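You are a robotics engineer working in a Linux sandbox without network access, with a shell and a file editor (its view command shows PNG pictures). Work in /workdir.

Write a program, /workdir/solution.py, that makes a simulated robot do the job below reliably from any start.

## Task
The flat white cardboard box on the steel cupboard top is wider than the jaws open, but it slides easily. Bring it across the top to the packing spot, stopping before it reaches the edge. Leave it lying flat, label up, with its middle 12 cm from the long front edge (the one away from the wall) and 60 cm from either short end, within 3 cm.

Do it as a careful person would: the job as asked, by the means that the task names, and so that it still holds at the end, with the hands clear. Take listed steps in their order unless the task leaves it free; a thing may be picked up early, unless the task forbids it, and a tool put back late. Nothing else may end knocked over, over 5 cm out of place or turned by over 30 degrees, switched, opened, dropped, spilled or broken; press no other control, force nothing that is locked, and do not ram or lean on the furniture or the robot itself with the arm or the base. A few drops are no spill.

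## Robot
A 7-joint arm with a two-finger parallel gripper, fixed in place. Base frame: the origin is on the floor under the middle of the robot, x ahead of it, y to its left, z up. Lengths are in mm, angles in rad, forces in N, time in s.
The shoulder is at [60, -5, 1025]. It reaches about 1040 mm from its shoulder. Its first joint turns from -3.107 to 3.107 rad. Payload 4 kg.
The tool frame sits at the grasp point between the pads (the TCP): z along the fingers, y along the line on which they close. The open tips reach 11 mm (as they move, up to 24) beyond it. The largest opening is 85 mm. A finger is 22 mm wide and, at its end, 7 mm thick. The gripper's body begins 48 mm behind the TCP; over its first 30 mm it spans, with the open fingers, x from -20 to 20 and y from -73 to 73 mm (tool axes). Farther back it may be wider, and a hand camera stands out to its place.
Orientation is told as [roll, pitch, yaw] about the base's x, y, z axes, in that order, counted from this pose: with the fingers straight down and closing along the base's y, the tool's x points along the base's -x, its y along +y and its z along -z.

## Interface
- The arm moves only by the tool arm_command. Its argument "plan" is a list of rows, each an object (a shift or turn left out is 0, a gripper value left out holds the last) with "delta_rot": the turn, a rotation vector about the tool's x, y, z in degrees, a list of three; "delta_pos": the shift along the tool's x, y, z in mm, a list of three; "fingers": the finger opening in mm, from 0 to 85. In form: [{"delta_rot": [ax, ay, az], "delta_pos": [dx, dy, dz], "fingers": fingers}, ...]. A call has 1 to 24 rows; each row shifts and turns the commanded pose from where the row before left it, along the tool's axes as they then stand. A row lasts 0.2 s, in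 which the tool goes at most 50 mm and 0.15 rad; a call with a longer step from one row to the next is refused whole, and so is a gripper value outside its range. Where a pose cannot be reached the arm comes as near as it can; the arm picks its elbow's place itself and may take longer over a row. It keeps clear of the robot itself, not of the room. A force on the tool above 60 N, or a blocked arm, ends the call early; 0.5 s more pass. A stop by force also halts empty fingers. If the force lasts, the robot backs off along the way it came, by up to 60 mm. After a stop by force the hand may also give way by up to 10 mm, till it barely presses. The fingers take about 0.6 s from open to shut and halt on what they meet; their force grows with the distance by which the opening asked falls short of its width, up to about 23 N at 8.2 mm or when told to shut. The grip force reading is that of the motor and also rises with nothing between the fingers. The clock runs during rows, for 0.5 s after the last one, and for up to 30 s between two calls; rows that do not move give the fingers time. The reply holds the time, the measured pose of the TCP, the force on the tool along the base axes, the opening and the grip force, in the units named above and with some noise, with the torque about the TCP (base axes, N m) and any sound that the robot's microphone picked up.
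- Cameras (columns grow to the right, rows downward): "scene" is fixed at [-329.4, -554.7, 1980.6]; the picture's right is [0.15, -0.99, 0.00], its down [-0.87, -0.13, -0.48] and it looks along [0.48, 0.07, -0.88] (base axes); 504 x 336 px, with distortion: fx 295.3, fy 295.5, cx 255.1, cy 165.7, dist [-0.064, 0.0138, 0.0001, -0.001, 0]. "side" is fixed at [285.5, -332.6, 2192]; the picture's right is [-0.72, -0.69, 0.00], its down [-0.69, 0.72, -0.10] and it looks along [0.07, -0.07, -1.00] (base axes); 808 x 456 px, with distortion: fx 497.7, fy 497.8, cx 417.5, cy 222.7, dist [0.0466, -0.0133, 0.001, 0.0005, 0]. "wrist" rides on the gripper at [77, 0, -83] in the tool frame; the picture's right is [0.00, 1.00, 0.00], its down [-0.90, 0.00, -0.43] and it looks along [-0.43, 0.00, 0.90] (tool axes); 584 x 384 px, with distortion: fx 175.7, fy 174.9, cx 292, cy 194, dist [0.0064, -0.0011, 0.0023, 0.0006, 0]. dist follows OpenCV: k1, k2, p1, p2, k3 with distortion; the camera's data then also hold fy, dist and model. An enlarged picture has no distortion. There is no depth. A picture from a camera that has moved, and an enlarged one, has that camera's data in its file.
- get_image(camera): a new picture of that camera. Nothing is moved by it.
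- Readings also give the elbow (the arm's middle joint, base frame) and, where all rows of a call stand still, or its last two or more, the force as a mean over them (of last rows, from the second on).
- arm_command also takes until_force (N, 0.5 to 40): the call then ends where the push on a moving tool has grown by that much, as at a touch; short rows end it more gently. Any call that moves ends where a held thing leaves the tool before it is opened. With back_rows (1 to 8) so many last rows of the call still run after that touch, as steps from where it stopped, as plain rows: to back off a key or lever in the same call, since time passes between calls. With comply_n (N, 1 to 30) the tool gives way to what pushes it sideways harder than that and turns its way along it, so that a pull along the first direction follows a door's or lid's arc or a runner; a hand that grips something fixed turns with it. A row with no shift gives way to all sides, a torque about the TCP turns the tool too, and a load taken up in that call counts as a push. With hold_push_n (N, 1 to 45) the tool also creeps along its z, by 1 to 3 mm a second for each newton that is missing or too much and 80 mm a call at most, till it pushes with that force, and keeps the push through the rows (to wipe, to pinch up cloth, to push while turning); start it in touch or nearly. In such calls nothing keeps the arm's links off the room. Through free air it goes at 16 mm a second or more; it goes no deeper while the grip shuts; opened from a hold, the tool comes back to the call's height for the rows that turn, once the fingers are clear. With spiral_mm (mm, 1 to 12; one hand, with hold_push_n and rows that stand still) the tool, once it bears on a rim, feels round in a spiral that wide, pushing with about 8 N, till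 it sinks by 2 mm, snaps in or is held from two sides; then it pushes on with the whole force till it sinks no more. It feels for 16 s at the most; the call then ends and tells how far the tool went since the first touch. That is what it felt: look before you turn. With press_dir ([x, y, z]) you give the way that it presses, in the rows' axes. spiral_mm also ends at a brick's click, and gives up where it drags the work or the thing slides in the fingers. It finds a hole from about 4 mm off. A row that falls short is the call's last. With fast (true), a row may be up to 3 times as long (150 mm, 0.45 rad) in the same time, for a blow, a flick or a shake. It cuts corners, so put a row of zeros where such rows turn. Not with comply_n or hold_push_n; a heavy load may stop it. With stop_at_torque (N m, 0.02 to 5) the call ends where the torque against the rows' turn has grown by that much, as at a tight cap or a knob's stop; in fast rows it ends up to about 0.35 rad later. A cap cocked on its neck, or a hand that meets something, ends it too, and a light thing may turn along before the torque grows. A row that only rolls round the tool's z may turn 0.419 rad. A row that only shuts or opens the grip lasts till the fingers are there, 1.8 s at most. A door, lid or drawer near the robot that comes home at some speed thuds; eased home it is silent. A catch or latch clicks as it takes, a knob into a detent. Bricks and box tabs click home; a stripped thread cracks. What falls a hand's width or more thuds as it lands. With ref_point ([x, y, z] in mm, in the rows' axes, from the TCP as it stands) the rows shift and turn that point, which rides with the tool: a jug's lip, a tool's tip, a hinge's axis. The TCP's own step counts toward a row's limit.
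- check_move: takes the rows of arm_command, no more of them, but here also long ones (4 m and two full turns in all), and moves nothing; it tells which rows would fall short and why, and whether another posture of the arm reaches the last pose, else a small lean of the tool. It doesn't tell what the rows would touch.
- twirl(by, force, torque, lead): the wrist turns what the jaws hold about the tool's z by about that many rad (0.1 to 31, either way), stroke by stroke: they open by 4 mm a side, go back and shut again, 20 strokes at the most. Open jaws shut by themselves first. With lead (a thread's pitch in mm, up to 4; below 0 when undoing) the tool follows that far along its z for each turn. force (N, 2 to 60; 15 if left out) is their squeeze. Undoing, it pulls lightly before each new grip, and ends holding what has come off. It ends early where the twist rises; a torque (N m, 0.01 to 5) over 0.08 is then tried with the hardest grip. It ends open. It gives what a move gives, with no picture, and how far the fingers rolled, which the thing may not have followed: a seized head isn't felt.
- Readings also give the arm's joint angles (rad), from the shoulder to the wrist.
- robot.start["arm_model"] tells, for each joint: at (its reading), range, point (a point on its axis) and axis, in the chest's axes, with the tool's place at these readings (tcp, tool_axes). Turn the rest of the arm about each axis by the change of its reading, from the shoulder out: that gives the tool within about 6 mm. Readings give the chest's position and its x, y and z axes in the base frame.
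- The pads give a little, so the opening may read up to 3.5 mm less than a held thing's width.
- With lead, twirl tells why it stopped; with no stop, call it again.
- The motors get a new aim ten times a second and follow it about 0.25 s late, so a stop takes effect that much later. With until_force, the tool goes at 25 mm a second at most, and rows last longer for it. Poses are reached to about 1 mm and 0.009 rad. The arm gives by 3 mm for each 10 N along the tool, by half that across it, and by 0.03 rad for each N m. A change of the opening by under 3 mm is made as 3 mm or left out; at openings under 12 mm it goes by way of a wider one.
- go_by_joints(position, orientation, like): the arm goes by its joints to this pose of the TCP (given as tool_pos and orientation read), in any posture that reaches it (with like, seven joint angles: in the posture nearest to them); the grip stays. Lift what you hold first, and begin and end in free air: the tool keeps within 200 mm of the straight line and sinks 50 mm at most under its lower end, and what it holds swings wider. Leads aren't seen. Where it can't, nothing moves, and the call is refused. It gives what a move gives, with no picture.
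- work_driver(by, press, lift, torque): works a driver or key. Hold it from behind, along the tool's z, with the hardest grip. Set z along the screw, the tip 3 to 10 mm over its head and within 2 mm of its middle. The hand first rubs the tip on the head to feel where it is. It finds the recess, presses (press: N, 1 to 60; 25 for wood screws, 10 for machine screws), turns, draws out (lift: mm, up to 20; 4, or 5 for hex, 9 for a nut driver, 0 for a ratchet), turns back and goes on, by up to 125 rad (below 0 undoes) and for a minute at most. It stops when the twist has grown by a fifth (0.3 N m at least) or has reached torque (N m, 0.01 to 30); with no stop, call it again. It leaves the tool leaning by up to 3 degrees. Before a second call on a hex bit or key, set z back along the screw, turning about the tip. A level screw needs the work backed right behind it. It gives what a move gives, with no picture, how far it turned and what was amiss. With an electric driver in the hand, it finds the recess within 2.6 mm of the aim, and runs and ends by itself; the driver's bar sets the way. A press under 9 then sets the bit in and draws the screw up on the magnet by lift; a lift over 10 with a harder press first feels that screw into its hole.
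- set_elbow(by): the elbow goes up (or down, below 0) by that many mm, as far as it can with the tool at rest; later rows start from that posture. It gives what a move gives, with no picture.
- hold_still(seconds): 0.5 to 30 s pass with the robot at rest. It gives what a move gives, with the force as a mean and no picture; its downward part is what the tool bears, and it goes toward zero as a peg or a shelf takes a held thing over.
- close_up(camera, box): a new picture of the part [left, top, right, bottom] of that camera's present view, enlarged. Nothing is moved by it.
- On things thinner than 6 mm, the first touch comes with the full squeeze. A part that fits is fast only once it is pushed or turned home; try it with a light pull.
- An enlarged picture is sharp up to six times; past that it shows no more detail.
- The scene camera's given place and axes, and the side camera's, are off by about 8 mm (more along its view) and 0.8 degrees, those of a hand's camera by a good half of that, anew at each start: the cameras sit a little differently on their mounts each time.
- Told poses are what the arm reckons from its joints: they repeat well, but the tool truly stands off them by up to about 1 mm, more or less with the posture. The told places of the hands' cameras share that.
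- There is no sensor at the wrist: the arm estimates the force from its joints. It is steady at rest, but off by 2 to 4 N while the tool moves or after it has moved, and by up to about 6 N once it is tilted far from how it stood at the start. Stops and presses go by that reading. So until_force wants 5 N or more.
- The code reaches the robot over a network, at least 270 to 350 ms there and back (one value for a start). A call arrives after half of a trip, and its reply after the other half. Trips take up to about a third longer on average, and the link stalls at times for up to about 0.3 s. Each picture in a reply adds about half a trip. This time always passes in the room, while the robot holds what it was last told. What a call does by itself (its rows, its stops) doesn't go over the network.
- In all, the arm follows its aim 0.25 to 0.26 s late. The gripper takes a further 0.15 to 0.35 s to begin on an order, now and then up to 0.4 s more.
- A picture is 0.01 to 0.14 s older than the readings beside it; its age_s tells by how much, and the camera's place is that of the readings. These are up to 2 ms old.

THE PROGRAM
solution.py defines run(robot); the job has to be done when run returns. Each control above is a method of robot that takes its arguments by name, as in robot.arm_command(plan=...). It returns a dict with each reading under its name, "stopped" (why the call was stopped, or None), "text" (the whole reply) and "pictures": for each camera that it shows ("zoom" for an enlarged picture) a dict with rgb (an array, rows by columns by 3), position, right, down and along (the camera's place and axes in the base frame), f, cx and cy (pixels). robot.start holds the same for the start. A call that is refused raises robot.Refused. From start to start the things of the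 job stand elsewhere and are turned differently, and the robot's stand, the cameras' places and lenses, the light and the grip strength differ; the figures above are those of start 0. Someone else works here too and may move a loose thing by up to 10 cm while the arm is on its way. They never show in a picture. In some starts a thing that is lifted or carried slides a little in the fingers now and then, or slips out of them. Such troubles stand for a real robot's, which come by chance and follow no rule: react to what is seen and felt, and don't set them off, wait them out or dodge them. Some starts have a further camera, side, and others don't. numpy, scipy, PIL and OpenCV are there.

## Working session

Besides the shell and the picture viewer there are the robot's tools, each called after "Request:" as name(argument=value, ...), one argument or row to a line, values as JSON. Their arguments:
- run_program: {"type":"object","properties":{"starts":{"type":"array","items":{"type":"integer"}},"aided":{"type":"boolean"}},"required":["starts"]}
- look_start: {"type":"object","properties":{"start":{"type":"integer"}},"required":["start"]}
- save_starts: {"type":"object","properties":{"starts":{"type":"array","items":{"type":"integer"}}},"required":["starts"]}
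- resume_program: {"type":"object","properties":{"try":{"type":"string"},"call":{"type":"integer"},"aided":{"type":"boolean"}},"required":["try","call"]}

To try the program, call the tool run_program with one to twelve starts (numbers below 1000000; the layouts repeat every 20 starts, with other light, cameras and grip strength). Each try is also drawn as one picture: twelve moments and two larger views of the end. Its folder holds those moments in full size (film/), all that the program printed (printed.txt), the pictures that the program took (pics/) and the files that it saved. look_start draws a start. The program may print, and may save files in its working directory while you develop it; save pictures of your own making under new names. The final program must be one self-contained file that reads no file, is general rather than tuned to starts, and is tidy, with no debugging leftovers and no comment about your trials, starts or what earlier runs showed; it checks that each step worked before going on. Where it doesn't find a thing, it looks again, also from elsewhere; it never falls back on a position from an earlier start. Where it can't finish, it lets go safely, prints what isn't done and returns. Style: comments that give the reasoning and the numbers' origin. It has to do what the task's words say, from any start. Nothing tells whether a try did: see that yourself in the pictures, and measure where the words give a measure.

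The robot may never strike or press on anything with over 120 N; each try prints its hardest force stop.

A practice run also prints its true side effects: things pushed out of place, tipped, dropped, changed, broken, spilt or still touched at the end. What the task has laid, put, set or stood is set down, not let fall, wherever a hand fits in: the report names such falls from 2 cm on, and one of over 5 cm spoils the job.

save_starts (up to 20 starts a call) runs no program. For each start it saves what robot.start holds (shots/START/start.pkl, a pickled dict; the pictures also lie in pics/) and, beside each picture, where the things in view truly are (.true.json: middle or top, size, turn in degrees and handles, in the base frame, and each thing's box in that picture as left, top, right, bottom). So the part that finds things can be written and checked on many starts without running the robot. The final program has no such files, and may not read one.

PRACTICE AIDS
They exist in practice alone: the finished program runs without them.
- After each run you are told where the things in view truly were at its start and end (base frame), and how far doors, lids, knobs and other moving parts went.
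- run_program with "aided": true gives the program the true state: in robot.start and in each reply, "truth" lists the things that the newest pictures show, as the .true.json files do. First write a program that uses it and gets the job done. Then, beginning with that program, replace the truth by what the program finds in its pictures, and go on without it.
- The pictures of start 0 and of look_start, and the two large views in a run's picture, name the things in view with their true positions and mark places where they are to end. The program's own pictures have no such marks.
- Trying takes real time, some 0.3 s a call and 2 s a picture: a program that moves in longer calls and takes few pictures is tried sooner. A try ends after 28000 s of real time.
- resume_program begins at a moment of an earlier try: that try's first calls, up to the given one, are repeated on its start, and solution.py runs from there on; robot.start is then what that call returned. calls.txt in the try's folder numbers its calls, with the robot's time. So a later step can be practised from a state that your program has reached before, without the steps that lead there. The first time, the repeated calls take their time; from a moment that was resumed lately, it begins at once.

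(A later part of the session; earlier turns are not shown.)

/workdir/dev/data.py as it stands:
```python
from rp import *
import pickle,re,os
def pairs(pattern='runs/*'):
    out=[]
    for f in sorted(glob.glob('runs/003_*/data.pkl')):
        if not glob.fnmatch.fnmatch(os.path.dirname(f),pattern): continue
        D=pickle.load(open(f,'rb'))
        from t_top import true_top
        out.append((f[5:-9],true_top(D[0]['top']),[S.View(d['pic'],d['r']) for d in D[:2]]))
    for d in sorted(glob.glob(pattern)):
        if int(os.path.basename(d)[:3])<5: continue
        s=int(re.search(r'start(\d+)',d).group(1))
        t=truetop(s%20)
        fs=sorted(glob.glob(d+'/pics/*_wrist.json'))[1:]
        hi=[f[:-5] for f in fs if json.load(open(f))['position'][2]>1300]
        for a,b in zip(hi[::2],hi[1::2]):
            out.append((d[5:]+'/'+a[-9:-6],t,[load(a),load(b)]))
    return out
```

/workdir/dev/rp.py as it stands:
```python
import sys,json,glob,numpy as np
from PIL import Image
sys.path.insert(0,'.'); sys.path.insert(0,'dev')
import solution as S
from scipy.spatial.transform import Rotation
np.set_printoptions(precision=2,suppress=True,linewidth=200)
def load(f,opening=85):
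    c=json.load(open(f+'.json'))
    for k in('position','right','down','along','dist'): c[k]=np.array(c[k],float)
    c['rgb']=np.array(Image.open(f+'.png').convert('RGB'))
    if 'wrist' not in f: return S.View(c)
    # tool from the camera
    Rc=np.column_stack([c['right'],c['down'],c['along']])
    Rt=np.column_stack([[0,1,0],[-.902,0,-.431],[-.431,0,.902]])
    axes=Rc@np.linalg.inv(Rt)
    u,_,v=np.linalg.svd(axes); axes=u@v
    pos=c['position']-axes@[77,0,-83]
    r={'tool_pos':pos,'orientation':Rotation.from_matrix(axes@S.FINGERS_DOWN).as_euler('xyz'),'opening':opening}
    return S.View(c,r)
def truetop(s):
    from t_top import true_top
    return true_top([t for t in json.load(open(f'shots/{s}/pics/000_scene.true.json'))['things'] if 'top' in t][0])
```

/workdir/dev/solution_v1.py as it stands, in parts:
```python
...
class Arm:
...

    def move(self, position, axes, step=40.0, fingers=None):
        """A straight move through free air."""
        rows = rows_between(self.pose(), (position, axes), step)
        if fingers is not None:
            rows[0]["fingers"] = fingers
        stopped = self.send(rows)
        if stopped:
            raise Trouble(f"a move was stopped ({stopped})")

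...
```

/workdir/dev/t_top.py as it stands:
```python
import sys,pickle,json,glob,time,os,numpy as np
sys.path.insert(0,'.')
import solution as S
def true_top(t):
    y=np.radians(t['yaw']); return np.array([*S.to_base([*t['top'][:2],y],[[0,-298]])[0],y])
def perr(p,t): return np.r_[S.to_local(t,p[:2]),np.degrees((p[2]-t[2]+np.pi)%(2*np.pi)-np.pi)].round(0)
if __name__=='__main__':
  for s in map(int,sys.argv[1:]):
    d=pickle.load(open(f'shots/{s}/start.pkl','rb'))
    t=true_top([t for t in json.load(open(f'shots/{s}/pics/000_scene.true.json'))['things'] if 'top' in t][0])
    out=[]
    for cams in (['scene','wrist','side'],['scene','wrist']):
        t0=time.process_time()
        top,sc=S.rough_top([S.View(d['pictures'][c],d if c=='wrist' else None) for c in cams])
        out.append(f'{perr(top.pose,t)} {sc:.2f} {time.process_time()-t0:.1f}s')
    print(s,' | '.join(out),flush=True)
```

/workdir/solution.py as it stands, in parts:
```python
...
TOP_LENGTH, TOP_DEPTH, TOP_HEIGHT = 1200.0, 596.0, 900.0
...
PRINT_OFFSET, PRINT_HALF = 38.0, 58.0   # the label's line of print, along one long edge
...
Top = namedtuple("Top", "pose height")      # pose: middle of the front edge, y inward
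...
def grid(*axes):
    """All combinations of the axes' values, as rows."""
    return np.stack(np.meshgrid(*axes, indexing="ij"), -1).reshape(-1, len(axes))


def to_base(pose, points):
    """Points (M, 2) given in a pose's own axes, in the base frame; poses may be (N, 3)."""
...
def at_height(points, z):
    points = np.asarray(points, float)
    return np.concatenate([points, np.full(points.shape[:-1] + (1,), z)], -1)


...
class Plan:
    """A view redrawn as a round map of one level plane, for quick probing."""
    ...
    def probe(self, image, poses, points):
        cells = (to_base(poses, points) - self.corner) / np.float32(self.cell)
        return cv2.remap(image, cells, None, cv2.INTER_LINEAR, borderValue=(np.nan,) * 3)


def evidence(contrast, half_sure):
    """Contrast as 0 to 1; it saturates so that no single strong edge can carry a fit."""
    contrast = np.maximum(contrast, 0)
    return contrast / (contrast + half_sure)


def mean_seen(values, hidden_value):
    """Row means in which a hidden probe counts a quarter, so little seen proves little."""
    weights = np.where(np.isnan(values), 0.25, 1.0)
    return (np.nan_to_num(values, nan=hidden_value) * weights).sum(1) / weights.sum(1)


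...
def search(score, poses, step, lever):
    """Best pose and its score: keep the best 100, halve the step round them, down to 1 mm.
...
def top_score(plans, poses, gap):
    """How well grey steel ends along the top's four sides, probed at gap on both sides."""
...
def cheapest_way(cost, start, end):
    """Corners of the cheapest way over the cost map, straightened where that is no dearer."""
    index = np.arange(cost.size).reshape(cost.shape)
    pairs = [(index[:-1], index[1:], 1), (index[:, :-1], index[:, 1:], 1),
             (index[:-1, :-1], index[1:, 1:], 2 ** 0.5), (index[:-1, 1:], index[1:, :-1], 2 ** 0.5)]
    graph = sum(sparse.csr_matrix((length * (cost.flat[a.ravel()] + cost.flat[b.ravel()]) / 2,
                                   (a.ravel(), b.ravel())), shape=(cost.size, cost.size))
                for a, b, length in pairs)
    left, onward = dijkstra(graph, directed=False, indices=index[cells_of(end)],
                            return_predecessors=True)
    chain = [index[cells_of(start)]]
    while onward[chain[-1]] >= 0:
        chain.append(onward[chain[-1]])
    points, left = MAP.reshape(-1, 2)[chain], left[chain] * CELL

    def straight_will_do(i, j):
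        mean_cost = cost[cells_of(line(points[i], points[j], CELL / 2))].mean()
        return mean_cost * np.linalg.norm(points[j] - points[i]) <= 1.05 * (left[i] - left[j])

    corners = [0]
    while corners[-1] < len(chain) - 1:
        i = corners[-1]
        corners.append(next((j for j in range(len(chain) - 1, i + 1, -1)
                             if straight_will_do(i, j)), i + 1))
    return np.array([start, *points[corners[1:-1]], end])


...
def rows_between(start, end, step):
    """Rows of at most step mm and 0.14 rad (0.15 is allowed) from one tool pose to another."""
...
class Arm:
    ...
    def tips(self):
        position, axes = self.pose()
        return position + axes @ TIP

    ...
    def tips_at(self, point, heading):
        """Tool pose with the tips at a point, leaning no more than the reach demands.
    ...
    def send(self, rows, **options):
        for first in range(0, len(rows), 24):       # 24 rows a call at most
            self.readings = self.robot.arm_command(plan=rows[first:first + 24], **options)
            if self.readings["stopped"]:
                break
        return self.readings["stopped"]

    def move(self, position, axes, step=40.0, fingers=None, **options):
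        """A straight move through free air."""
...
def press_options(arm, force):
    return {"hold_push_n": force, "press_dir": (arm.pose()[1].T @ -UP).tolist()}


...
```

```bash
cd /workdir && cp dev/solution_v2.py solution.py && sed -n 1,55p solution.py && echo ...... && sed -n 196,312p solution.py; awk 'length>96{print FILENAME": "FNR": "length}' solution.py; python3 -m pyflakes solution.py 2>&1 | head
```

```text
"""Slide the white cardboard box to the packing spot on the steel cupboard top.

The box is too wide to grip, and things may stand too close behind it for a push. So two
fingertips rest lightly on its lid and draw it along: the pads hold on card better than
card holds on steel. Each pass looks at the top from above, plans a way round the other
things, slides the box and lifts off, until a look shows the box at the spot.

Lengths are in mm, angles in rad. A flat "pose" is (x, y, yaw) in the base frame.
"""
import itertools
from collections import namedtuple

import cv2
import numpy as np
from scipy import ndimage, sparse
from scipy.sparse.csgraph import dijkstra
from scipy.spatial.transform import Rotation

# From the task; 60 cm from either end is midway between them.
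SPOT = np.array([0.0, 120.0])   # from the middle of the front edge: along it, inward
TOLERANCE = 30.0
CLOSE_ENOUGH = 12.0             # leaves over half of the tolerance for measuring errors

# Measured sizes of the cupboard's top and the box; a touch on the lid refines the height.
TOP_LENGTH, TOP_DEPTH, TOP_HEIGHT = 1200.0, 596.0, 900.0
BOX_HALF, BOX_HEIGHT = np.array([70.0, 50.0]), 35.0
PRINT_OFFSET, PRINT_HALF = 38.0, 58.0   # the label's line of print, along one long edge

# Fits score 0 to 1. Each limit lies between what the real thing and a look-alike score.
TOP_SEEN, LID_SEEN = 0.42, 0.62
LID_HALF_SEEN = 0.4             # from close by, where the fingers hide half of the lid
UNSEEN = 0.15                   # a hidden probe counts as weak evidence, not as a miss

WIDE_OPEN = 85.0                # keeps the fingers out of the hand camera's view
SPREAD = 55.0                   # two tips this far apart stop the box turning, and fit
                                # on its 100 mm wide lid however it is turned
TIP = np.array([-9.0, 0.0, 21.0])   # tool frame: the tips' edge that bears when leaning
PRESS, FIRM_PRESS = 8.0, 12.0   # N: twice the force reading's error; more after a slip
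HOVER = 30.0                    # tips over the lid; the hand camera then sees all of it
MOVED = 30.0                    # more than two far views disagree about a box at rest
SLIPPED = 18.0                  # more than close views do; the tips are still on the lid
STROKE = 120.0                  # longest slide between two checks on the box
PASSES = 8                      # one does as a rule; the rest are for setbacks
RESUMES = 4                     # calls that one move may take if it is cut short

UP = np.array([0.0, 0.0, 1.0])
FINGERS_DOWN = np.diag([-1.0, 1.0, -1.0])   # tool axes at orientation [0, 0, 0]

Top = namedtuple("Top", "pose height")      # pose: middle of the front edge, y inward


class Trouble(Exception):
    """The job cannot go on safely."""


......
        poses = np.unique((poses[:, None] + around * step).reshape(-1, 3).round(4), axis=0)


# ---------------------------------------------------------------- the cupboard top

def top_score(plans, poses, gap):
    """How well grey steel ends along the top's four sides, probed at gap on both sides."""
    points, outward = rim(np.array([TOP_LENGTH, TOP_DEPTH]) / 2, 16)
    points = points + [0, TOP_DEPTH / 2]
    weights = np.repeat([0.4, 0.1, 0.25, 0.25], 16) / 16    # the back is grey on grey
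    total = 0.0
    for plan in plans:
        inside = plan.probe(plan.colour, poses, points - gap * outward)
        outside = plan.probe(plan.colour, poses, points + gap * outward)
        edge = evidence(np.linalg.norm(inside - outside, axis=-1), 0.1) * greyness(inside)
        total = total + np.nan_to_num(edge, nan=UNSEEN) @ weights
    return total / len(plans)


def rough_top(views):
    """Try every top that faces the robot with its front edge within the arm's reach."""
    plans = [Plan(view, np.zeros(2), 1800, TOP_HEIGHT, 10) for view in views]
    offsets = grid(np.arange(-700, 701, 30), np.arange(200, 851, 30))
    poses = np.concatenate([at_height(to_base([0, 0, yaw], offsets), yaw)
                            for yaw in np.radians(np.arange(0, 360, 3))])
    # The fixed cameras' 8 mm and 0.8 degrees shift their maps by up to 30 mm.
    pose, score = search(lambda p, step: top_score(plans, p, 30), poses, 30, TOP_LENGTH / 2)
    return Top(pose, TOP_HEIGHT), score


def exact_top(views, top):
    """Refit the top to two views of the hand camera, one from each side of its middle."""
    def fit(views, radius, around, reach, step, least_gap):
        plans = [Plan(view, view.camera["position"][:2], radius, top.height, 3)
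                 for view in views]
        steps = step / np.array([1, 1, TOP_LENGTH / 2])
        offsets = grid(*(np.arange(-n, n + 1) for n in reach)) * steps
        poses = np.column_stack([to_base(around, offsets[:, :2]), around[2] + offsets[:, 2]])
        return search(lambda p, step: top_score(plans, p, max(step, least_gap)),
                      poses, step, TOP_LENGTH / 2)

    # The ends show faintly from afar, so the rough fit is least sure along the edge.
    whole, score = fit(views, 1000, top.pose, (18, 4, 4), 24, 10)
    # The camera's tilt misplaces a far end by up to 25 mm, so each view measures its own.
    halves = [fit([view], 680, whole, (2, 2, 1), 8, 4)[0] for view in views]
    return Top(np.mean(halves, 0), top.height), score


# ---------------------------------------------------------------- the box

def lid_score(plan, steel, poses, gap):
    """How well a white, box-sized patch with four edges and a line of print shows."""
    points, outward = rim(BOX_HALF, 8)
    step = (plan.probe(plan.light, poses, points - gap * outward)
            - plan.probe(plan.light, poses, points + gap * outward))
    # Against glare the card is the darker side; such an edge counts for less.
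    edges = mean_seen(evidence(np.maximum(step, -0.4 * step), 0.08), 0.0)

    # The print is darker than the bare card 7 mm to either side; an edge is not.
    along = np.linspace(-PRINT_HALF, PRINT_HALF, 16)
    below, line, above = (plan.probe(plan.light, poses, grid(along, [PRINT_OFFSET + off]))
                          for off in (-7, 0, 7))
    ink = mean_seen(evidence(np.minimum(below, above) - line, 0.04), 0.0)

    # Other things are about as big, but coloured, or darker than even shaded card.
    card = plan.probe(plan.colour, poses, grid([-45, -15, 15, 45], [-25, 10]))
    white = greyness(card) * np.clip((card.mean(-1) - steel + 0.25) / 0.25, 0, 1)
    return (0.7 * edges + 0.3 * ink) * mean_seen(white, 0.9)


def find_lid(view, places, yaws, height):
    """The box's pose and score, searched round places 8 mm and yaws 9 degrees apart."""
    middle = places.mean(0)
    plan = Plan(view, middle, np.linalg.norm(places - middle, axis=1).max() + 100, height, 2)
    grey = plan.light[greyness(plan.colour) > 0.5]
    if not grey.size:
        return None, 0.0
    steel = np.percentile(grey, 30)     # glare and the lid only add to the bright end
    poses = np.concatenate([at_height(places, yaw) for yaw in yaws])
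    return search(lambda p, step: lid_score(plan, steel, p, max(step, 4.5)),
                  poses, 8, BOX_HALF[0])


def lid_on_top(views, top):
    """The box's pose, from the views that show it clearly; None if none does."""
    places = to_base(top.pose, grid(np.arange(40 - TOP_LENGTH / 2, TOP_LENGTH / 2 - 40, 8),
                                    np.arange(24, TOP_DEPTH - 24, 8)))
    yaws = np.radians(np.arange(0, 360, 9))
    fits = [(view, *find_lid(view, places, yaws, top.height + BOX_HEIGHT)) for view in views]
    _, best, best_score = max(fits, key=lambda fit: fit[2])
    if best_score < LID_SEEN:
        return None
    agreeing = [(view, pose) for view, pose, score in fits
                if score >= LID_SEEN and np.linalg.norm(pose[:2] - best[:2]) <= MOVED]
    # A tilted camera's error on the top grows with the square of the distance.
    weights = [np.linalg.norm(view.camera["position"] - [*pose[:2], top.height]) ** -4
               for view, pose in agreeing]
    return np.append(np.average([pose[:2] for _, pose in agreeing], 0, weights), best[2])


def lid_near(view, box, height):
    """The search is wider than the 10 cm by which someone may have moved the box."""
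    shifts = np.arange(-120, 121, 8)
    yaws = box[2] + np.radians([-9, 0, 9])
    return find_lid(view, box[:2] + grid(shifts, shifts), yaws, height)


# ---------------------------------------------------------------- the way across the top

CELL = 4.0
MAP_X = np.arange(-TOP_LENGTH / 2, TOP_LENGTH / 2 + 1, CELL)
MAP_Y = np.arange(0, TOP_DEPTH + 1, CELL)
MAP = grid(MAP_X, MAP_Y).reshape(len(MAP_X), len(MAP_Y), 2)     # in the top's own axes


def other_things(views, top, box):
    """Map cells on which something other than the box stands.
solution.py: 362: 100
solution.py: 628: 98
python3.13: No module named pyflakes
```

```bash
cd /workdir && sed -n '405,$p' solution.py
```

```text
    turn = Rotation.from_euler("xyz", readings["orientation"]).as_matrix()
    return np.array(readings["tool_pos"], float), turn @ FINGERS_DOWN


def hand_axes(heading, lean):
    """Fingers down, leaning out toward heading, tips level, the camera on the far side.

    Facing away from the shoulder, this leaves the last joint in the middle of its range.
    """
    ahead = np.array([np.cos(heading), np.sin(heading), 0.0])
    z = ahead * np.sin(lean) - UP * np.cos(lean)
    x = ahead * np.cos(lean) + UP * np.sin(lean)
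    return np.column_stack([x, np.cross(z, x), z])


def rows_between(start, end, step):
    """Rows of at most step mm and 0.14 rad (0.15 is allowed) from one tool pose to another."""
    shift = end[0] - start[0]
    turn = Rotation.from_matrix(start[1].T @ end[1]).as_rotvec()
    count = int(np.ceil(max(np.linalg.norm(shift) / step, np.linalg.norm(turn) / 0.14, 1)))
    rows = []
    for k in range(count):
        axes = start[1] @ Rotation.from_rotvec(turn * k / count).as_matrix()
        rows.append({"delta_pos": (axes.T @ shift / count).tolist(),
                     "delta_rot": np.degrees(turn / count).tolist()})
    return rows


def only_parted(stopped):
    """The robot takes a box under both tips for a held thing, and stops when they part.

    The box rests on the top all the while, so this stop is no reason to give up the move.
    """
    return "left the tool" in (stopped or "")


class Arm:
    def __init__(self, robot):
        self.robot, self.readings = robot, robot.start
        model = robot.start["arm_model"]
        shoulder, elbow, wrist = np.array(model["point"])[[1, 3, 5]]
        self.shoulder = (robot.start["chest position"]
                         + shoulder @ np.array(robot.start["chest axes"]))
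        self.hand_length = np.linalg.norm(wrist - model["tcp"])
        # 30 mm short of the stretched arm, where it would track badly.
        self.reach = np.linalg.norm(elbow - shoulder) + np.linalg.norm(wrist - elbow) - 30

    def pose(self):
        return tool_pose(self.readings)

    def tips(self):
        position, axes = self.pose()
        return position + axes @ TIP

    def heading_to(self, place):
        return np.arctan2(place[1] - self.shoulder[1], place[0] - self.shoulder[0])

    def reaches(self, position, axes):
        wrist = position - self.hand_length * axes[:, 2]
        return np.linalg.norm(wrist - self.shoulder) <= self.reach

    def tips_at(self, point, heading):
        """Tool pose with the tips at a point, leaning no more than the reach demands.

        At 20 degrees the camera looks straight down; past 60 the palm nears the lid.
        """
        for lean in np.radians(np.arange(20, 61)):
            axes = hand_axes(heading, lean)
            position = point - axes @ TIP
            if self.reaches(position + HOVER * UP, axes):
                return position, axes
        raise Trouble("the box's way lies beyond the arm's reach")

    def send(self, rows, **options):
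        for first in range(0, len(rows), 24):       # 24 rows a call at most
            self.readings = self.robot.arm_command(plan=rows[first:first + 24], **options)
            if self.readings["stopped"]:
                break
        return self.readings["stopped"]

    def move(self, position, axes, step=40.0, fingers=None, **options):
        """A straight move through free air."""
        for _ in range(RESUMES):
            rows = rows_between(self.pose(), (position, axes), step)
            if fingers is not None:
                rows[0]["fingers"] = fingers
            stopped = self.send(rows, **options)
            if not only_parted(stopped):
                break
        if stopped:
            raise Trouble(f"a move was stopped ({stopped})")

    def swing(self, position, axes):
        """A move high over everything that also brings the elbow back upright."""
        orientation = Rotation.from_matrix(axes @ FINGERS_DOWN).as_euler("xyz")
        upright = [self.heading_to(position), 0.3, 0.0, 1.0, 0.0, 1.5, 0.0]
        try:
            self.readings = self.robot.go_by_joints(
                position=position.tolist(), orientation=orientation.tolist(), like=upright)
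        except self.robot.Refused:
            self.move(position, axes)
        if self.readings["stopped"]:
            raise Trouble(f"a move was stopped ({self.readings['stopped']})")

    def rise(self, height):
        """Back along the fingers, which draws the arm in, up to a height of the tool."""
        position, axes = self.pose()
        if position[2] < height:
            self.move(position + axes[:, 2] * (height - position[2]) / axes[2, 2], axes)

    def lift_off(self):
        """Straight up first, so that the tips don't drag the box as they leave it."""
        position, axes = self.pose()
        self.move(position + (HOVER + 10) * UP, axes, step=8)

    def look(self, camera="wrist"):
        picture = self.robot.get_image(camera=camera)["pictures"][camera]
        return View(picture, self.readings if camera == "wrist" else None)


# ---------------------------------------------------------------- the job

CLEAR = 150.0       # tool height over the top that clears the low things round the box
LOOKOUT = 390.0     # from this tool height the hand camera takes in the whole top
# Places to look from, in the top's axes. The steel glares in a streak 200 mm wide under
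# the camera; of two views over 400 mm apart, one at least shows the box clear of it.
VIEW_PAIRS = ([[220, -30], [-220, -30]], [[150, -60], [-300, -60]], [[280, 0], [-150, 0]])


def look_from(arm, place, heading, height):
    """Take a picture from high over a place, or from as near to it as the arm reaches."""
    axes = hand_axes(heading, np.radians(35))   # the camera then looks 10 degrees ahead
    position = at_height(place, height + LOOKOUT)
    inward = at_height(arm.shoulder[:2] - place, 0)
    for share in np.linspace(0, 0.6, 31):
        if arm.reaches(position + share * inward, axes):
            break
    arm.swing(position + share * inward, axes)
    return arm.look()


def find_top(arm):
    """The top, roughly; if the first pictures don't show it, the hand looks round."""
    views = [View(picture, arm.readings if name == "wrist" else None)
             for name, picture in arm.robot.start["pictures"].items()]
    top, score = rough_top(views)
    arm.rise(TOP_HEIGHT + LOOKOUT - 50)
    heading = arm.heading_to(arm.pose()[0])
    for turn in np.radians([0, -50, 50]):
        if score >= TOP_SEEN:
            break
        place = to_base([*arm.shoulder[:2], heading + turn], [[400, 0]])[0]
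        top, score = rough_top([look_from(arm, place, heading + turn, TOP_HEIGHT),
                                arm.look("scene")])
    if score < TOP_SEEN:
        raise Trouble("the cupboard top was not found")
    return top


def survey(arm, top, setbacks):
    """Measure the top and the box in the same pictures, so that camera errors cancel.

    If a pair of views doesn't do, or an earlier pass had a setback, another pair is used.
    """
    for attempt in range(len(VIEW_PAIRS) + 1):
        pair = VIEW_PAIRS[(setbacks + attempt) % len(VIEW_PAIRS)]
        views = [look_from(arm, place, top.pose[2] + np.pi / 2, top.height)
                 for place in to_base(top.pose, pair)]
        fitted, score = exact_top(views, top)
        if score < TOP_SEEN:
            top, _ = rough_top(views + [arm.look("scene")])
            continue
        # Views taken far from where they were meant to be may not show both ends well.
        well_placed = np.linalg.norm(fitted.pose[:2] - top.pose[:2]) < 100
        top = fitted
        box = lid_on_top(views, top) if well_placed else None
        if box is not None:
            return top, box, views
    raise Trouble("the box was not found on the cupboard top")


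def box_under_hand(arm, expected, lid_height, within):
    """The box's pose as the hand camera sees it, or None if it isn't where expected."""
    box, score = lid_near(arm.look(), expected, lid_height)
    if score >= LID_HALF_SEEN and np.linalg.norm(box[:2] - expected[:2]) <= within:
        return box
    return None


def press_options(arm, force):
    return {"hold_push_n": force, "press_dir": (arm.pose()[1].T @ -UP).tolist()}


def rest_on_lid(arm, box, lid_height, heading, force):
    """Set the tips on the lid's middle. Returns the box's pose, or None if it has gone."""
    position, axes = arm.tips_at(at_height(box[:2], lid_height), heading)
    hover = position + HOVER * UP
    arm.move(hover - axes[:, 2] * CLEAR, axes, fingers=SPREAD)
    arm.move(hover, axes, step=25, until_force=15.0)    # in case something has come between
    box = box_under_hand(arm, box, lid_height, MOVED)
    if box is None:
        return None
    position, axes = arm.tips_at(at_height(box[:2], lid_height), heading)
    arm.move(position + HOVER * UP, axes)
    # Straight down in 2 mm rows for a soft touch; it ends half a box's height over the top.
    rows = rows_between(arm.pose(), (position - BOX_HEIGHT / 2 * UP, axes), 2.0)
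    touched = arm.send(rows, until_force=6.0)   # just over the force reading's error
    if not touched or abs(arm.tips()[2] - lid_height) > BOX_HEIGHT / 2:
        return None
    # The box may have been moved meanwhile, and a press on its rim could flick it away.
    box = box_under_hand(arm, box, arm.tips()[2], SLIPPED)
    if box is not None:
        arm.send([{"delta_pos": [0, 0, 0]}] * 5, **press_options(arm, force))
    return box


def slide(arm, way, box, heading, force):
    """Draw the box along the way, stroke by stroke. Returns what went wrong, or None."""
    first_tips = arm.tips()[:2]
    for point in np.concatenate([line(a, b, STROKE)[1:] for a, b in zip(way, way[1:])]):
        for _ in range(RESUMES):
            target = arm.tips_at(at_height(first_tips + point - way[0], arm.tips()[2]), heading)
            # 8 mm a row is 40 mm/s: the box cannot coast on when the hand stops.
            stopped = arm.send(rows_between(arm.pose(), target, 8.0), **press_options(arm, force))
            expected = box + [*(arm.tips()[:2] - first_tips), 0]
            if box_under_hand(arm, expected, arm.tips()[2], SLIPPED) is None:
                return "The box is not seen to follow the fingertips"
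            if not only_parted(stopped):
                break
        if stopped:
            return f"The slide was cut short ({stopped})"
    return None


def bring_box(arm):
    top, force, setbacks = find_top(arm), PRESS, 0
    for passes in itertools.count():
        top, box, views = survey(arm, top, setbacks)
        along, inward = to_local(top.pose, box[:2])
        miss = np.hypot(along - SPOT[0], inward - SPOT[1])
        print(f"The box lies {inward:.0f} mm from the front edge, {along:+.0f} mm from "
              f"midway between the ends: {miss:.0f} mm from the spot.")
        if miss <= CLOSE_ENOUGH or (passes == PASSES and miss <= TOLERANCE):
            return
        if passes == PASSES:
            raise Trouble(f"the box is still {miss:.0f} mm from the packing spot")
        way = plan_way(views, top, box)
        if way is None:
            print("Other things seem to bar the box's way; looking again.")
            setbacks += 1
            continue
        # Turning the hand a little after a setback changes what glare and fingers hide.
        heading = arm.heading_to(box[:2]) + (0.0, 0.2, -0.2)[setbacks % 3]
        box = rest_on_lid(arm, box, top.height + BOX_HEIGHT, heading, force)
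        if box is None:
            print("The box is not under the hand as expected; looking again.")
            setbacks += 1
        else:
            top = top._replace(height=arm.tips()[2] - BOX_HEIGHT)
            mishap = slide(arm, way, box, heading, force)
            if mishap:
                print(f"{mishap}; looking again.")
                setbacks, force = setbacks + 1, FIRM_PRESS
        arm.lift_off()
        arm.rise(top.height + CLEAR + 100)
        arm.move(*arm.pose(), fingers=WIDE_OPEN)


def run(robot):
    arm = Arm(robot)
    try:
        bring_box(arm)
        print("Done: the box lies at the packing spot and the hand is clear.")
    except (Trouble, robot.Refused) as why:
        print(f"Not done: {why}.")
        try:
            if arm.pose()[0][2] < TOP_HEIGHT + CLEAR:
                arm.lift_off()
                arm.rise(TOP_HEIGHT + CLEAR)
        except (Trouble, robot.Refused) as also:
            print(f"The hand could not be lifted clear: {also}.")
```

```bash
cd /workdir && python3 - <<'E'
s=open('solution.py').read()
def rep(a,b):
    global s
    assert s.count(a)==1,(s.count(a),a)
    s=s.replace(a,b)
a=s.index('def exact_top'); b=s.index('# ---------------------------------------------------------------- the box')
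s=s[:a]+'''def refit_top(views, top, radius, slack, step, least_gap):
    """The best top within slack (along, inward, turn), seen within radius of the cameras."""
    plans = [Plan(view, view.camera["position"][:2], radius, top.height, 3) for view in views]
    steps = step / np.array([1, 1, TOP_LENGTH / 2])
    offsets = grid(*(np.arange(-n, n + 1) for n in np.round(slack / steps))) * steps
    poses = np.column_stack([to_base(top.pose, offsets[:, :2]), top.pose[2] + offsets[:, 2]])
    pose, score = search(lambda p, step: top_score(plans, p, max(step, least_gap)),
                         poses, step, TOP_LENGTH / 2)
    return Top(pose, top.height), score


def exact_top(views, top):
    """Refit the top to two views of the hand camera, one from each side of its middle."""
    # The ends show faintly from afar, so the rough fit is least sure along the edge.
    # Within 1000 each view holds both ends; the wide gap lets the two views disagree.
    whole, score = refit_top(views, top, radius=1000, slack=(430, 100, 0.16),
                             step=24, least_gap=10)
    # The camera's tilt misplaces the far end by up to 25 mm and the near one by under half
    # of that. Within 680 each view holds only its near end; a gap of 4 is about a pixel.
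    halves = [refit_top([view], whole, radius=680, slack=(16, 16, 0.013),
                        step=8, least_gap=4)[0].pose for view in views]
    return Top(np.mean(halves, 0), top.height), score


'''+s[b:]
rep('''    below, line, above = (plan.probe(plan.light, poses, grid(along, [PRINT_OFFSET + off]))
                          for off in (-7, 0, 7))
    ink = mean_seen(evidence(np.minimum(below, above) - line, 0.04), 0.0)
''','''    below, text, above = (plan.probe(plan.light, poses, grid(along, [PRINT_OFFSET + off]))
                          for off in (-7, 0, 7))
    ink = mean_seen(evidence(np.minimum(below, above) - text, 0.04), 0.0)
''')
rep('''    """How well a white, box-sized patch with four edges and a line of print shows."""
''','''    """How well a white, box-sized patch with four edges and a line of print shows.

    Only a box that lies flat, label up, looks so at the lid's height.
    """
''')
rep("# tips over the lid; the hand camera then sees all of it","# tips over the lid, which then fits in the hand's picture")
rep("At 20 degrees the camera looks straight down; past 60 the palm nears the lid.",
    "At 20 degrees the camera looks almost straight down; past 60 the palm nears the lid.")
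rep('''    def move(self, position, axes, step=40.0, fingers=None, **options):''','''    def move(self, position, axes, step=40.0, fingers=None):''')
rep('''            stopped = self.send(rows, **options)
            if not only_parted''','''            stopped = self.send(rows)
            if not only_parted''')
rep('''    arm.move(hover, axes, step=25, until_force=15.0)    # in case something has come between
''','''    # Something may have been put in the way; 15 N is well over the force reading's error.
    if arm.send(rows_between(arm.pose(), (hover, axes), 25.0), until_force=15.0):
        return None
''')
rep('''            target = arm.tips_at(at_height(first_tips + point - way[0], arm.tips()[2]), heading)
            # 8 mm a row is 40 mm/s: the box cannot coast on when the hand stops.
            stopped = arm.send(rows_between(arm.pose(), target, 8.0), **press_options(arm, force))
''','''            tips = at_height(first_tips + point - way[0], arm.tips()[2])
            # 8 mm a row is 40 mm/s: the box cannot coast on when the hand stops.
            rows = rows_between(arm.pose(), arm.tips_at(tips, heading), 8.0)
            stopped = arm.send(rows, **press_options(arm, force))
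''')
rep('''    pairs = [(index[:-1], index[1:], 1), (index[:, :-1], index[:, 1:], 1),
             (index[:-1, :-1], index[1:, 1:], 2 ** 0.5), (index[:-1, 1:], index[1:, :-1], 2 ** 0.5)]
''','''    pairs = [(index[:-1], index[1:], 1), (index[:-1, :-1], index[1:, 1:], 2 ** 0.5),
             (index[:, :-1], index[:, 1:], 1), (index[:-1, 1:], index[1:, :-1], 2 ** 0.5)]
''')
rep('''        print(f"Not done: {why}.")''','''        print(f"Not done: the box is not known to lie at the packing spot, as {why}.")''')
open('solution.py','w').write(s)
E
awk 'length>96{print FNR": "length}' solution.py; grep -n -i "temporary\|debug\|trial\|start [0-9]\|open(" solution.py; cat > dev/t13.py <<'E'
from data import *
from t_top import perr
for name,t,views in pairs('runs/007_start11[0-3]'):
    top,sc=S.exact_top(views,S.Top(t+[40,30,.03],900.)); print(name,perr(top.pose,t),round(sc,2))
E
OMP_NUM_THREADS=1 python3 dev/t13.py && cp solution.py dev/solution_v3.py
```

```text
007_start110/005 [2. 6. 1.] 0.67
007_start110/037 [0. 8. 0.] 0.64
007_start111/005 [-4.  3.  0.] 0.64
007_start111/033 [0. 4. 1.] 0.65
007_start112/005 [4. 5. 0.] 0.72
007_start112/022 [4. 7. 0.] 0.66
007_start112/047 [3. 6. 0.] 0.66
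007_start113/005 [-6.  1. -0.] 0.64
007_start113/029 [-6.  3. -0.] 0.66
```

Request:
run_program(
  starts=[2000,3101,4202,5303,6404,7505,8606,9707,10808,11909,13010,14111],
)

```text
start 2000: the program ran to its end; ended at 154 s after 54 calls; force stops 0; side effects: none; picture: runs/010_start2000/film.png
truly, at the start (base frame, mm): sample box middle [403.0, -430.0, 917.0], turned -135.0 degrees; supply cupboard top top [444.0, -656.0, 900.0], turned -135.0 degrees; sample scale tare button middle [575.0, -214.0, 919.0], slid to -0.0 (shut 0.0, open 2.0); sample scale middle [675.0, -236.0, 909.0], turned -135.0 degrees
truly, at the end (base frame, mm): sample box middle [328.0, -531.0, 917.0], turned -136.0 degrees; supply cupboard top top [444.0, -656.0, 900.0], turned -135.0 degrees; sample scale tare button middle [575.0, -214.0, 919.0], slid to -0.0 (shut 0.0, open 2.0)
truly, parts that move: sample scale tare button slides from 0 (shut) to 2 (open) mm: -0 at the start, -0 to -0 on the way, -0 at the end; left supply cupboard sliding door slides from 0 (shut) to 440 (open) mm: 0 at the start, 0 to 0 on the way, 0 at the end
The box lies 103 mm from the front edge, -128 mm from midway between the ends: 129 mm from the spot.
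The box is not under the hand as expected; looking again.
The box lies 147 mm from the front edge, -191 mm from midway between the ends: 193 mm from the spot.
The box lies 121 mm from the front edge, -15 mm from midway between the ends: 15 mm from the spot.
The box lies 121 mm from the front edge, -4 mm from midway between the ends: 4 mm from the spot.
Done: the box lies at the packing spot and the hand is clear.

start 3101: the program ran to its end; ended at 66 s after 23 calls; force stops 0; side effects: none; picture: runs/010_start3101/film.png
truly, at the start (base frame, mm): sample box middle [360.0, -645.0, 917.0], turned -135.0 degrees; supply cupboard top top [374.0, -656.0, 900.0], turned -135.0 degrees; sample scale tare button middle [504.0, -214.0, 919.0], slid to -0.0 (shut 0.0, open 2.0)
truly, at the end (base frame, mm): sample box middle [260.0, -539.0, 917.0], turned -135.0 degrees; supply cupboard top top [374.0, -656.0, 900.0], turned -135.0 degrees; sample scale tare button middle [504.0, -214.0, 919.0], slid to -0.0 (shut 0.0, open 2.0)
truly, parts that move: sample scale tare button slides from 0 (shut) to 2 (open) mm: -0 at the start, -0 to -0 on the way, -0 at the end
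The box lies 269 mm from the front edge, +3 mm from midway between the ends: 150 mm from the spot.
The box lies 127 mm from the front edge, -4 mm from midway between the ends: 8 mm from the spot.
Done: the box lies at the packing spot and the hand is clear.

start 4202: the program ran to its end; ended at 68 s after 21 calls; force stops 0; side effects: none; picture: runs/010_start4202/film.png
truly, at the start (base frame, mm): sample box middle [371.0, -471.0, 917.0], turned -135.0 degrees; supply cupboard top top [409.0, -621.0, 900.0], turned -135.0 degrees; sample scale tare button middle [540.0, -179.0, 919.0], slid to -0.0 (shut 0.0, open 2.0); sample scale middle [639.0, -201.0, 909.0], turned -135.0 degrees
truly, at the end (base frame, mm): sample box middle [290.0, -495.0, 917.0], turned -136.0 degrees; supply cupboard top top [409.0, -621.0, 900.0], turned -135.0 degrees; sample scale tare button middle [540.0, -179.0, 919.0], slid to -0.0 (shut 0.0, open 2.0)
truly, parts that move: sample scale tare button slides from 0 (shut) to 2 (open) mm: -0 at the start, -0 to -0 on the way, -0 at the end
The box lies 164 mm from the front edge, -78 mm from midway between the ends: 90 mm from the spot.
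The box lies 124 mm from the front edge, -4 mm from midway between the ends: 6 mm from the spot.
Done: the box lies at the packing spot and the hand is clear.

start 5303: the program ran to its end; ended at 62 s after 21 calls; force stops 0; side effects: none; picture: runs/010_start5303/film.png
truly, at the start (base frame, mm): sample box middle [504.0, -522.0, 917.0], turned -135.0 degrees; supply cupboard top top [515.0, -656.0, 900.0], turned -135.0 degrees
truly, at the end (base frame, mm): sample box middle [390.0, -529.0, 917.0], turned -135.0 degrees; supply cupboard top top [515.0, -656.0, 900.0], turned -135.0 degrees; sample scale tare button middle [646.0, -214.0, 919.0], slid to -0.0 (shut 0.0, open 2.0)
truly, parts that move: sample scale tare button slides from 0 (shut) to 2 (open) mm: -0 at the start, -0 to -0 on the way, -0 at the end
The box lies 197 mm from the front edge, -88 mm from midway between the ends: 117 mm from the spot.
The box lies 119 mm from the front edge, -3 mm from midway between the ends: 3 mm from the spot.
Done: the box lies at the packing spot and the hand is clear.

start 6404: the program ran to its end; ended at 65 s after 23 calls; force stops 0; side effects: none; picture: runs/010_start6404/film.png
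truly, at the start (base frame, mm): sample box middle [470.0, -342.0, 917.0], turned -135.0 degrees; supply cupboard top top [480.0, -621.0, 900.0], turned -135.0 degrees
truly, at the end (base frame, mm): sample box middle [365.0, -490.0, 917.0], turned -137.0 degrees; supply cupboard top top [480.0, -621.0, 900.0], turned -135.0 degrees; sample scale tare button middle [610.0, -179.0, 919.0], slid to -0.0 (shut 0.0, open 2.0)
truly, parts that move: sample scale tare button slides from 0 (shut) to 2 (open) mm: -0 at the start, -0 to -0 on the way, -0 at the end
The box lies 89 mm from the front edge, -184 mm from midway between the ends: 187 mm from the spot.
The box lies 118 mm from the front edge, -10 mm from midway between the ends: 10 mm from the spot.
Done: the box lies at the packing spot and the hand is clear.

start 7505: the program ran to its end; ended at 94 s after 33 calls; force stops 0; side effects: none; picture: runs/010_start7505/film.png
truly, at the start (base frame, mm): sample box middle [486.0, -315.0, 917.0], turned -135.0 degrees; supply cupboard top top [479.0, -621.0, 900.0], turned -135.0 degrees
truly, at the end (base frame, mm): sample box middle [365.0, -495.0, 917.0], turned -134.0 degrees; supply cupboard top top [479.0, -621.0, 900.0], turned -135.0 degrees; sample scale tare button middle [610.0, -179.0, 919.0], slid to -0.0 (shut 0.0, open 2.0)
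truly, parts that move: sample scale tare button slides from 0 (shut) to 2 (open) mm: -0 at the start, -0 to -0 on the way, -0 at the end
The box lies 79 mm from the front edge, -215 mm from midway between the ends: 218 mm from the spot.
The box is not under the hand as expected; looking again.
The box lies 89 mm from the front edge, -136 mm from midway between the ends: 140 mm from the spot.
The box lies 121 mm from the front edge, -8 mm from midway between the ends: 8 mm from the spot.
Done: the box lies at the packing spot and the hand is clear.

start 8606: the program ran to its end; ended at 64 s after 23 calls; force stops 0; side effects: none; picture: runs/010_start8606/film.png
truly, at the start (base frame, mm): sample box middle [488.0, -461.0, 917.0], turned -135.0 degrees; supply cupboard top top [444.0, -656.0, 900.0], turned -135.0 degrees
truly, at the end (base frame, mm): sample box middle [327.0, -532.0, 917.0], turned -137.0 degrees; supply cupboard top top [444.0, -656.0, 900.0], turned -135.0 degrees; sample scale tare button middle [575.0, -214.0, 919.0], slid to -0.0 (shut 0.0, open 2.0)
truly, parts that move: sample scale tare button slides from 0 (shut) to 2 (open) mm: -0 at the start, -0 to -0 on the way, -0 at the end
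The box lies 187 mm from the front edge, -170 mm from midway between the ends: 183 mm from the spot.
The box lies 123 mm from the front edge, -3 mm from midway between the ends: 4 mm from the spot.
Done: the box lies at the packing spot and the hand is clear.

start 9707: the program ran to its end; ended at 67 s after 23 calls; force stops 0; side effects: none; picture: runs/010_start9707/film.png
truly, at the start (base frame, mm): sample box middle [507.0, -536.0, 917.0], turned -135.0 degrees; supply cupboard top top [480.0, -621.0, 900.0], turned -135.0 degrees; sample scale tare button middle [610.0, -179.0, 919.0], slid to -0.0 (shut 0.0, open 2.0)
truly, at the end (base frame, mm): sample box middle [357.0, -499.0, 917.0], turned -135.0 degrees; supply cupboard top top [480.0, -621.0, 900.0], turned -135.0 degrees; sample scale tare button middle [610.0, -179.0, 919.0], slid to -0.0 (shut 0.0, open 2.0)
truly, parts that move: sample scale tare button slides from 0 (shut) to 2 (open) mm: -0 at the start, -0 to -0 on the way, -0 at the end
The box lies 253 mm from the front edge, -80 mm from midway between the ends: 156 mm from the spot.
The box lies 119 mm from the front edge, -1 mm from midway between the ends: 1 mm from the spot.
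Done: the box lies at the packing spot and the hand is clear.

start 10808: the program ran to its end; ended at 68 s after 23 calls; force stops 0; side effects: none; picture: runs/010_start10808/film.png
truly, at the start (base frame, mm): sample box middle [317.0, -632.0, 917.0], turned -135.0 degrees; supply cupboard top top [374.0, -656.0, 900.0], turned -135.0 degrees
truly, at the end (base frame, mm): sample box middle [249.0, -533.0, 917.0], turned -135.0 degrees; supply cupboard top top [374.0, -656.0, 900.0], turned -135.0 degrees; sample scale tare button middle [504.0, -214.0, 919.0], slid to -0.0 (shut 0.0, open 2.0)
truly, parts that move: sample scale tare button slides from 0 (shut) to 2 (open) mm: -0 at the start, -0 to -0 on the way, -0 at the end
The box lies 238 mm from the front edge, +23 mm from midway between the ends: 121 mm from the spot.
The box lies 122 mm from the front edge, +0 mm from midway between the ends: 2 mm from the spot.
Done: the box lies at the packing spot and the hand is clear.

start 11909: the program ran to its end; ended at 64 s after 21 calls; force stops 0; side effects: none; picture: runs/010_start11909/film.png
truly, at the start (base frame, mm): sample box middle [368.0, -407.0, 917.0], turned -135.0 degrees; supply cupboard top top [444.0, -585.0, 900.0], turned -135.0 degrees; sample scale tare button middle [575.0, -144.0, 919.0], slid to -0.0 (shut 0.0, open 2.0); rubber stamp middle [655.0, -415.0, 939.0], turned -135.0 degrees
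truly, at the end (base frame, mm): sample box middle [327.0, -458.0, 917.0], turned -136.0 degrees; supply cupboard top top [444.0, -585.0, 900.0], turned -135.0 degrees; sample scale tare button middle [575.0, -144.0, 919.0], slid to -0.0 (shut 0.0, open 2.0)
truly, parts that move: sample scale tare button slides from 0 (shut) to 2 (open) mm: -0 at the start, -0 to -0 on the way, -0 at the end
The box lies 113 mm from the front edge, -68 mm from midway between the ends: 69 mm from the spot.
The box lies 120 mm from the front edge, -6 mm from midway between the ends: 7 mm from the spot.
Done: the box lies at the packing spot and the hand is clear.

start 13010: the program ran to its end; ended at 83 s after 29 calls; force stops 0; side effects: none; picture: runs/010_start13010/film.png
truly, at the start (base frame, mm): sample box middle [744.0, -500.0, 917.0], turned -135.0 degrees; supply cupboard top top [444.0, -585.0, 900.0], turned -135.0 degrees; sample scale tare button middle [575.0, -143.0, 919.0], slid to -0.0 (shut 0.0, open 2.0); sample scale middle [675.0, -165.0, 909.0], turned -135.0 degrees
truly, at the end (base frame, mm): sample box middle [330.0, -462.0, 917.0], turned -135.0 degrees; supply cupboard top top [444.0, -585.0, 900.0], turned -135.0 degrees; sample scale tare button middle [575.0, -143.0, 919.0], slid to -0.0 (shut 0.0, open 2.0)
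truly, parts that move: sample scale tare button slides from 0 (shut) to 2 (open) mm: -0 at the start, -0 to -0 on the way, -0 at the end
The box lies 443 mm from the front edge, -271 mm from midway between the ends: 422 mm from the spot.
The box lies 125 mm from the front edge, -7 mm from midway between the ends: 8 mm from the spot.
Done: the box lies at the packing spot and the hand is clear.

start 14111: the program ran to its end; ended at 75 s after 25 calls; force stops 0; side effects: none; picture: runs/010_start14111/film.png
truly, at the start (base frame, mm): sample box middle [590.0, -383.0, 917.0], turned -135.0 degrees; supply cupboard top top [444.0, -585.0, 900.0], turned -135.0 degrees; sample scale tare button middle [575.0, -143.0, 919.0], slid to -0.0 (shut 0.0, open 2.0)
truly, at the end (base frame, mm): sample box middle [326.0, -466.0, 917.0], turned -136.0 degrees; supply cupboard top top [444.0, -585.0, 900.0], turned -135.0 degrees; sample scale tare button middle [575.0, -143.0, 919.0], slid to -0.0 (shut 0.0, open 2.0)
truly, parts that move: sample scale tare button slides from 0 (shut) to 2 (open) mm: -0 at the start, -0 to -0 on the way, -0 at the end
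The box lies 251 mm from the front edge, -247 mm from midway between the ends: 279 mm from the spot.
The box lies 123 mm from the front edge, -0 mm from midway between the ends: 3 mm from the spot.
Done: the box lies at the packing spot and the hand is clear.
```

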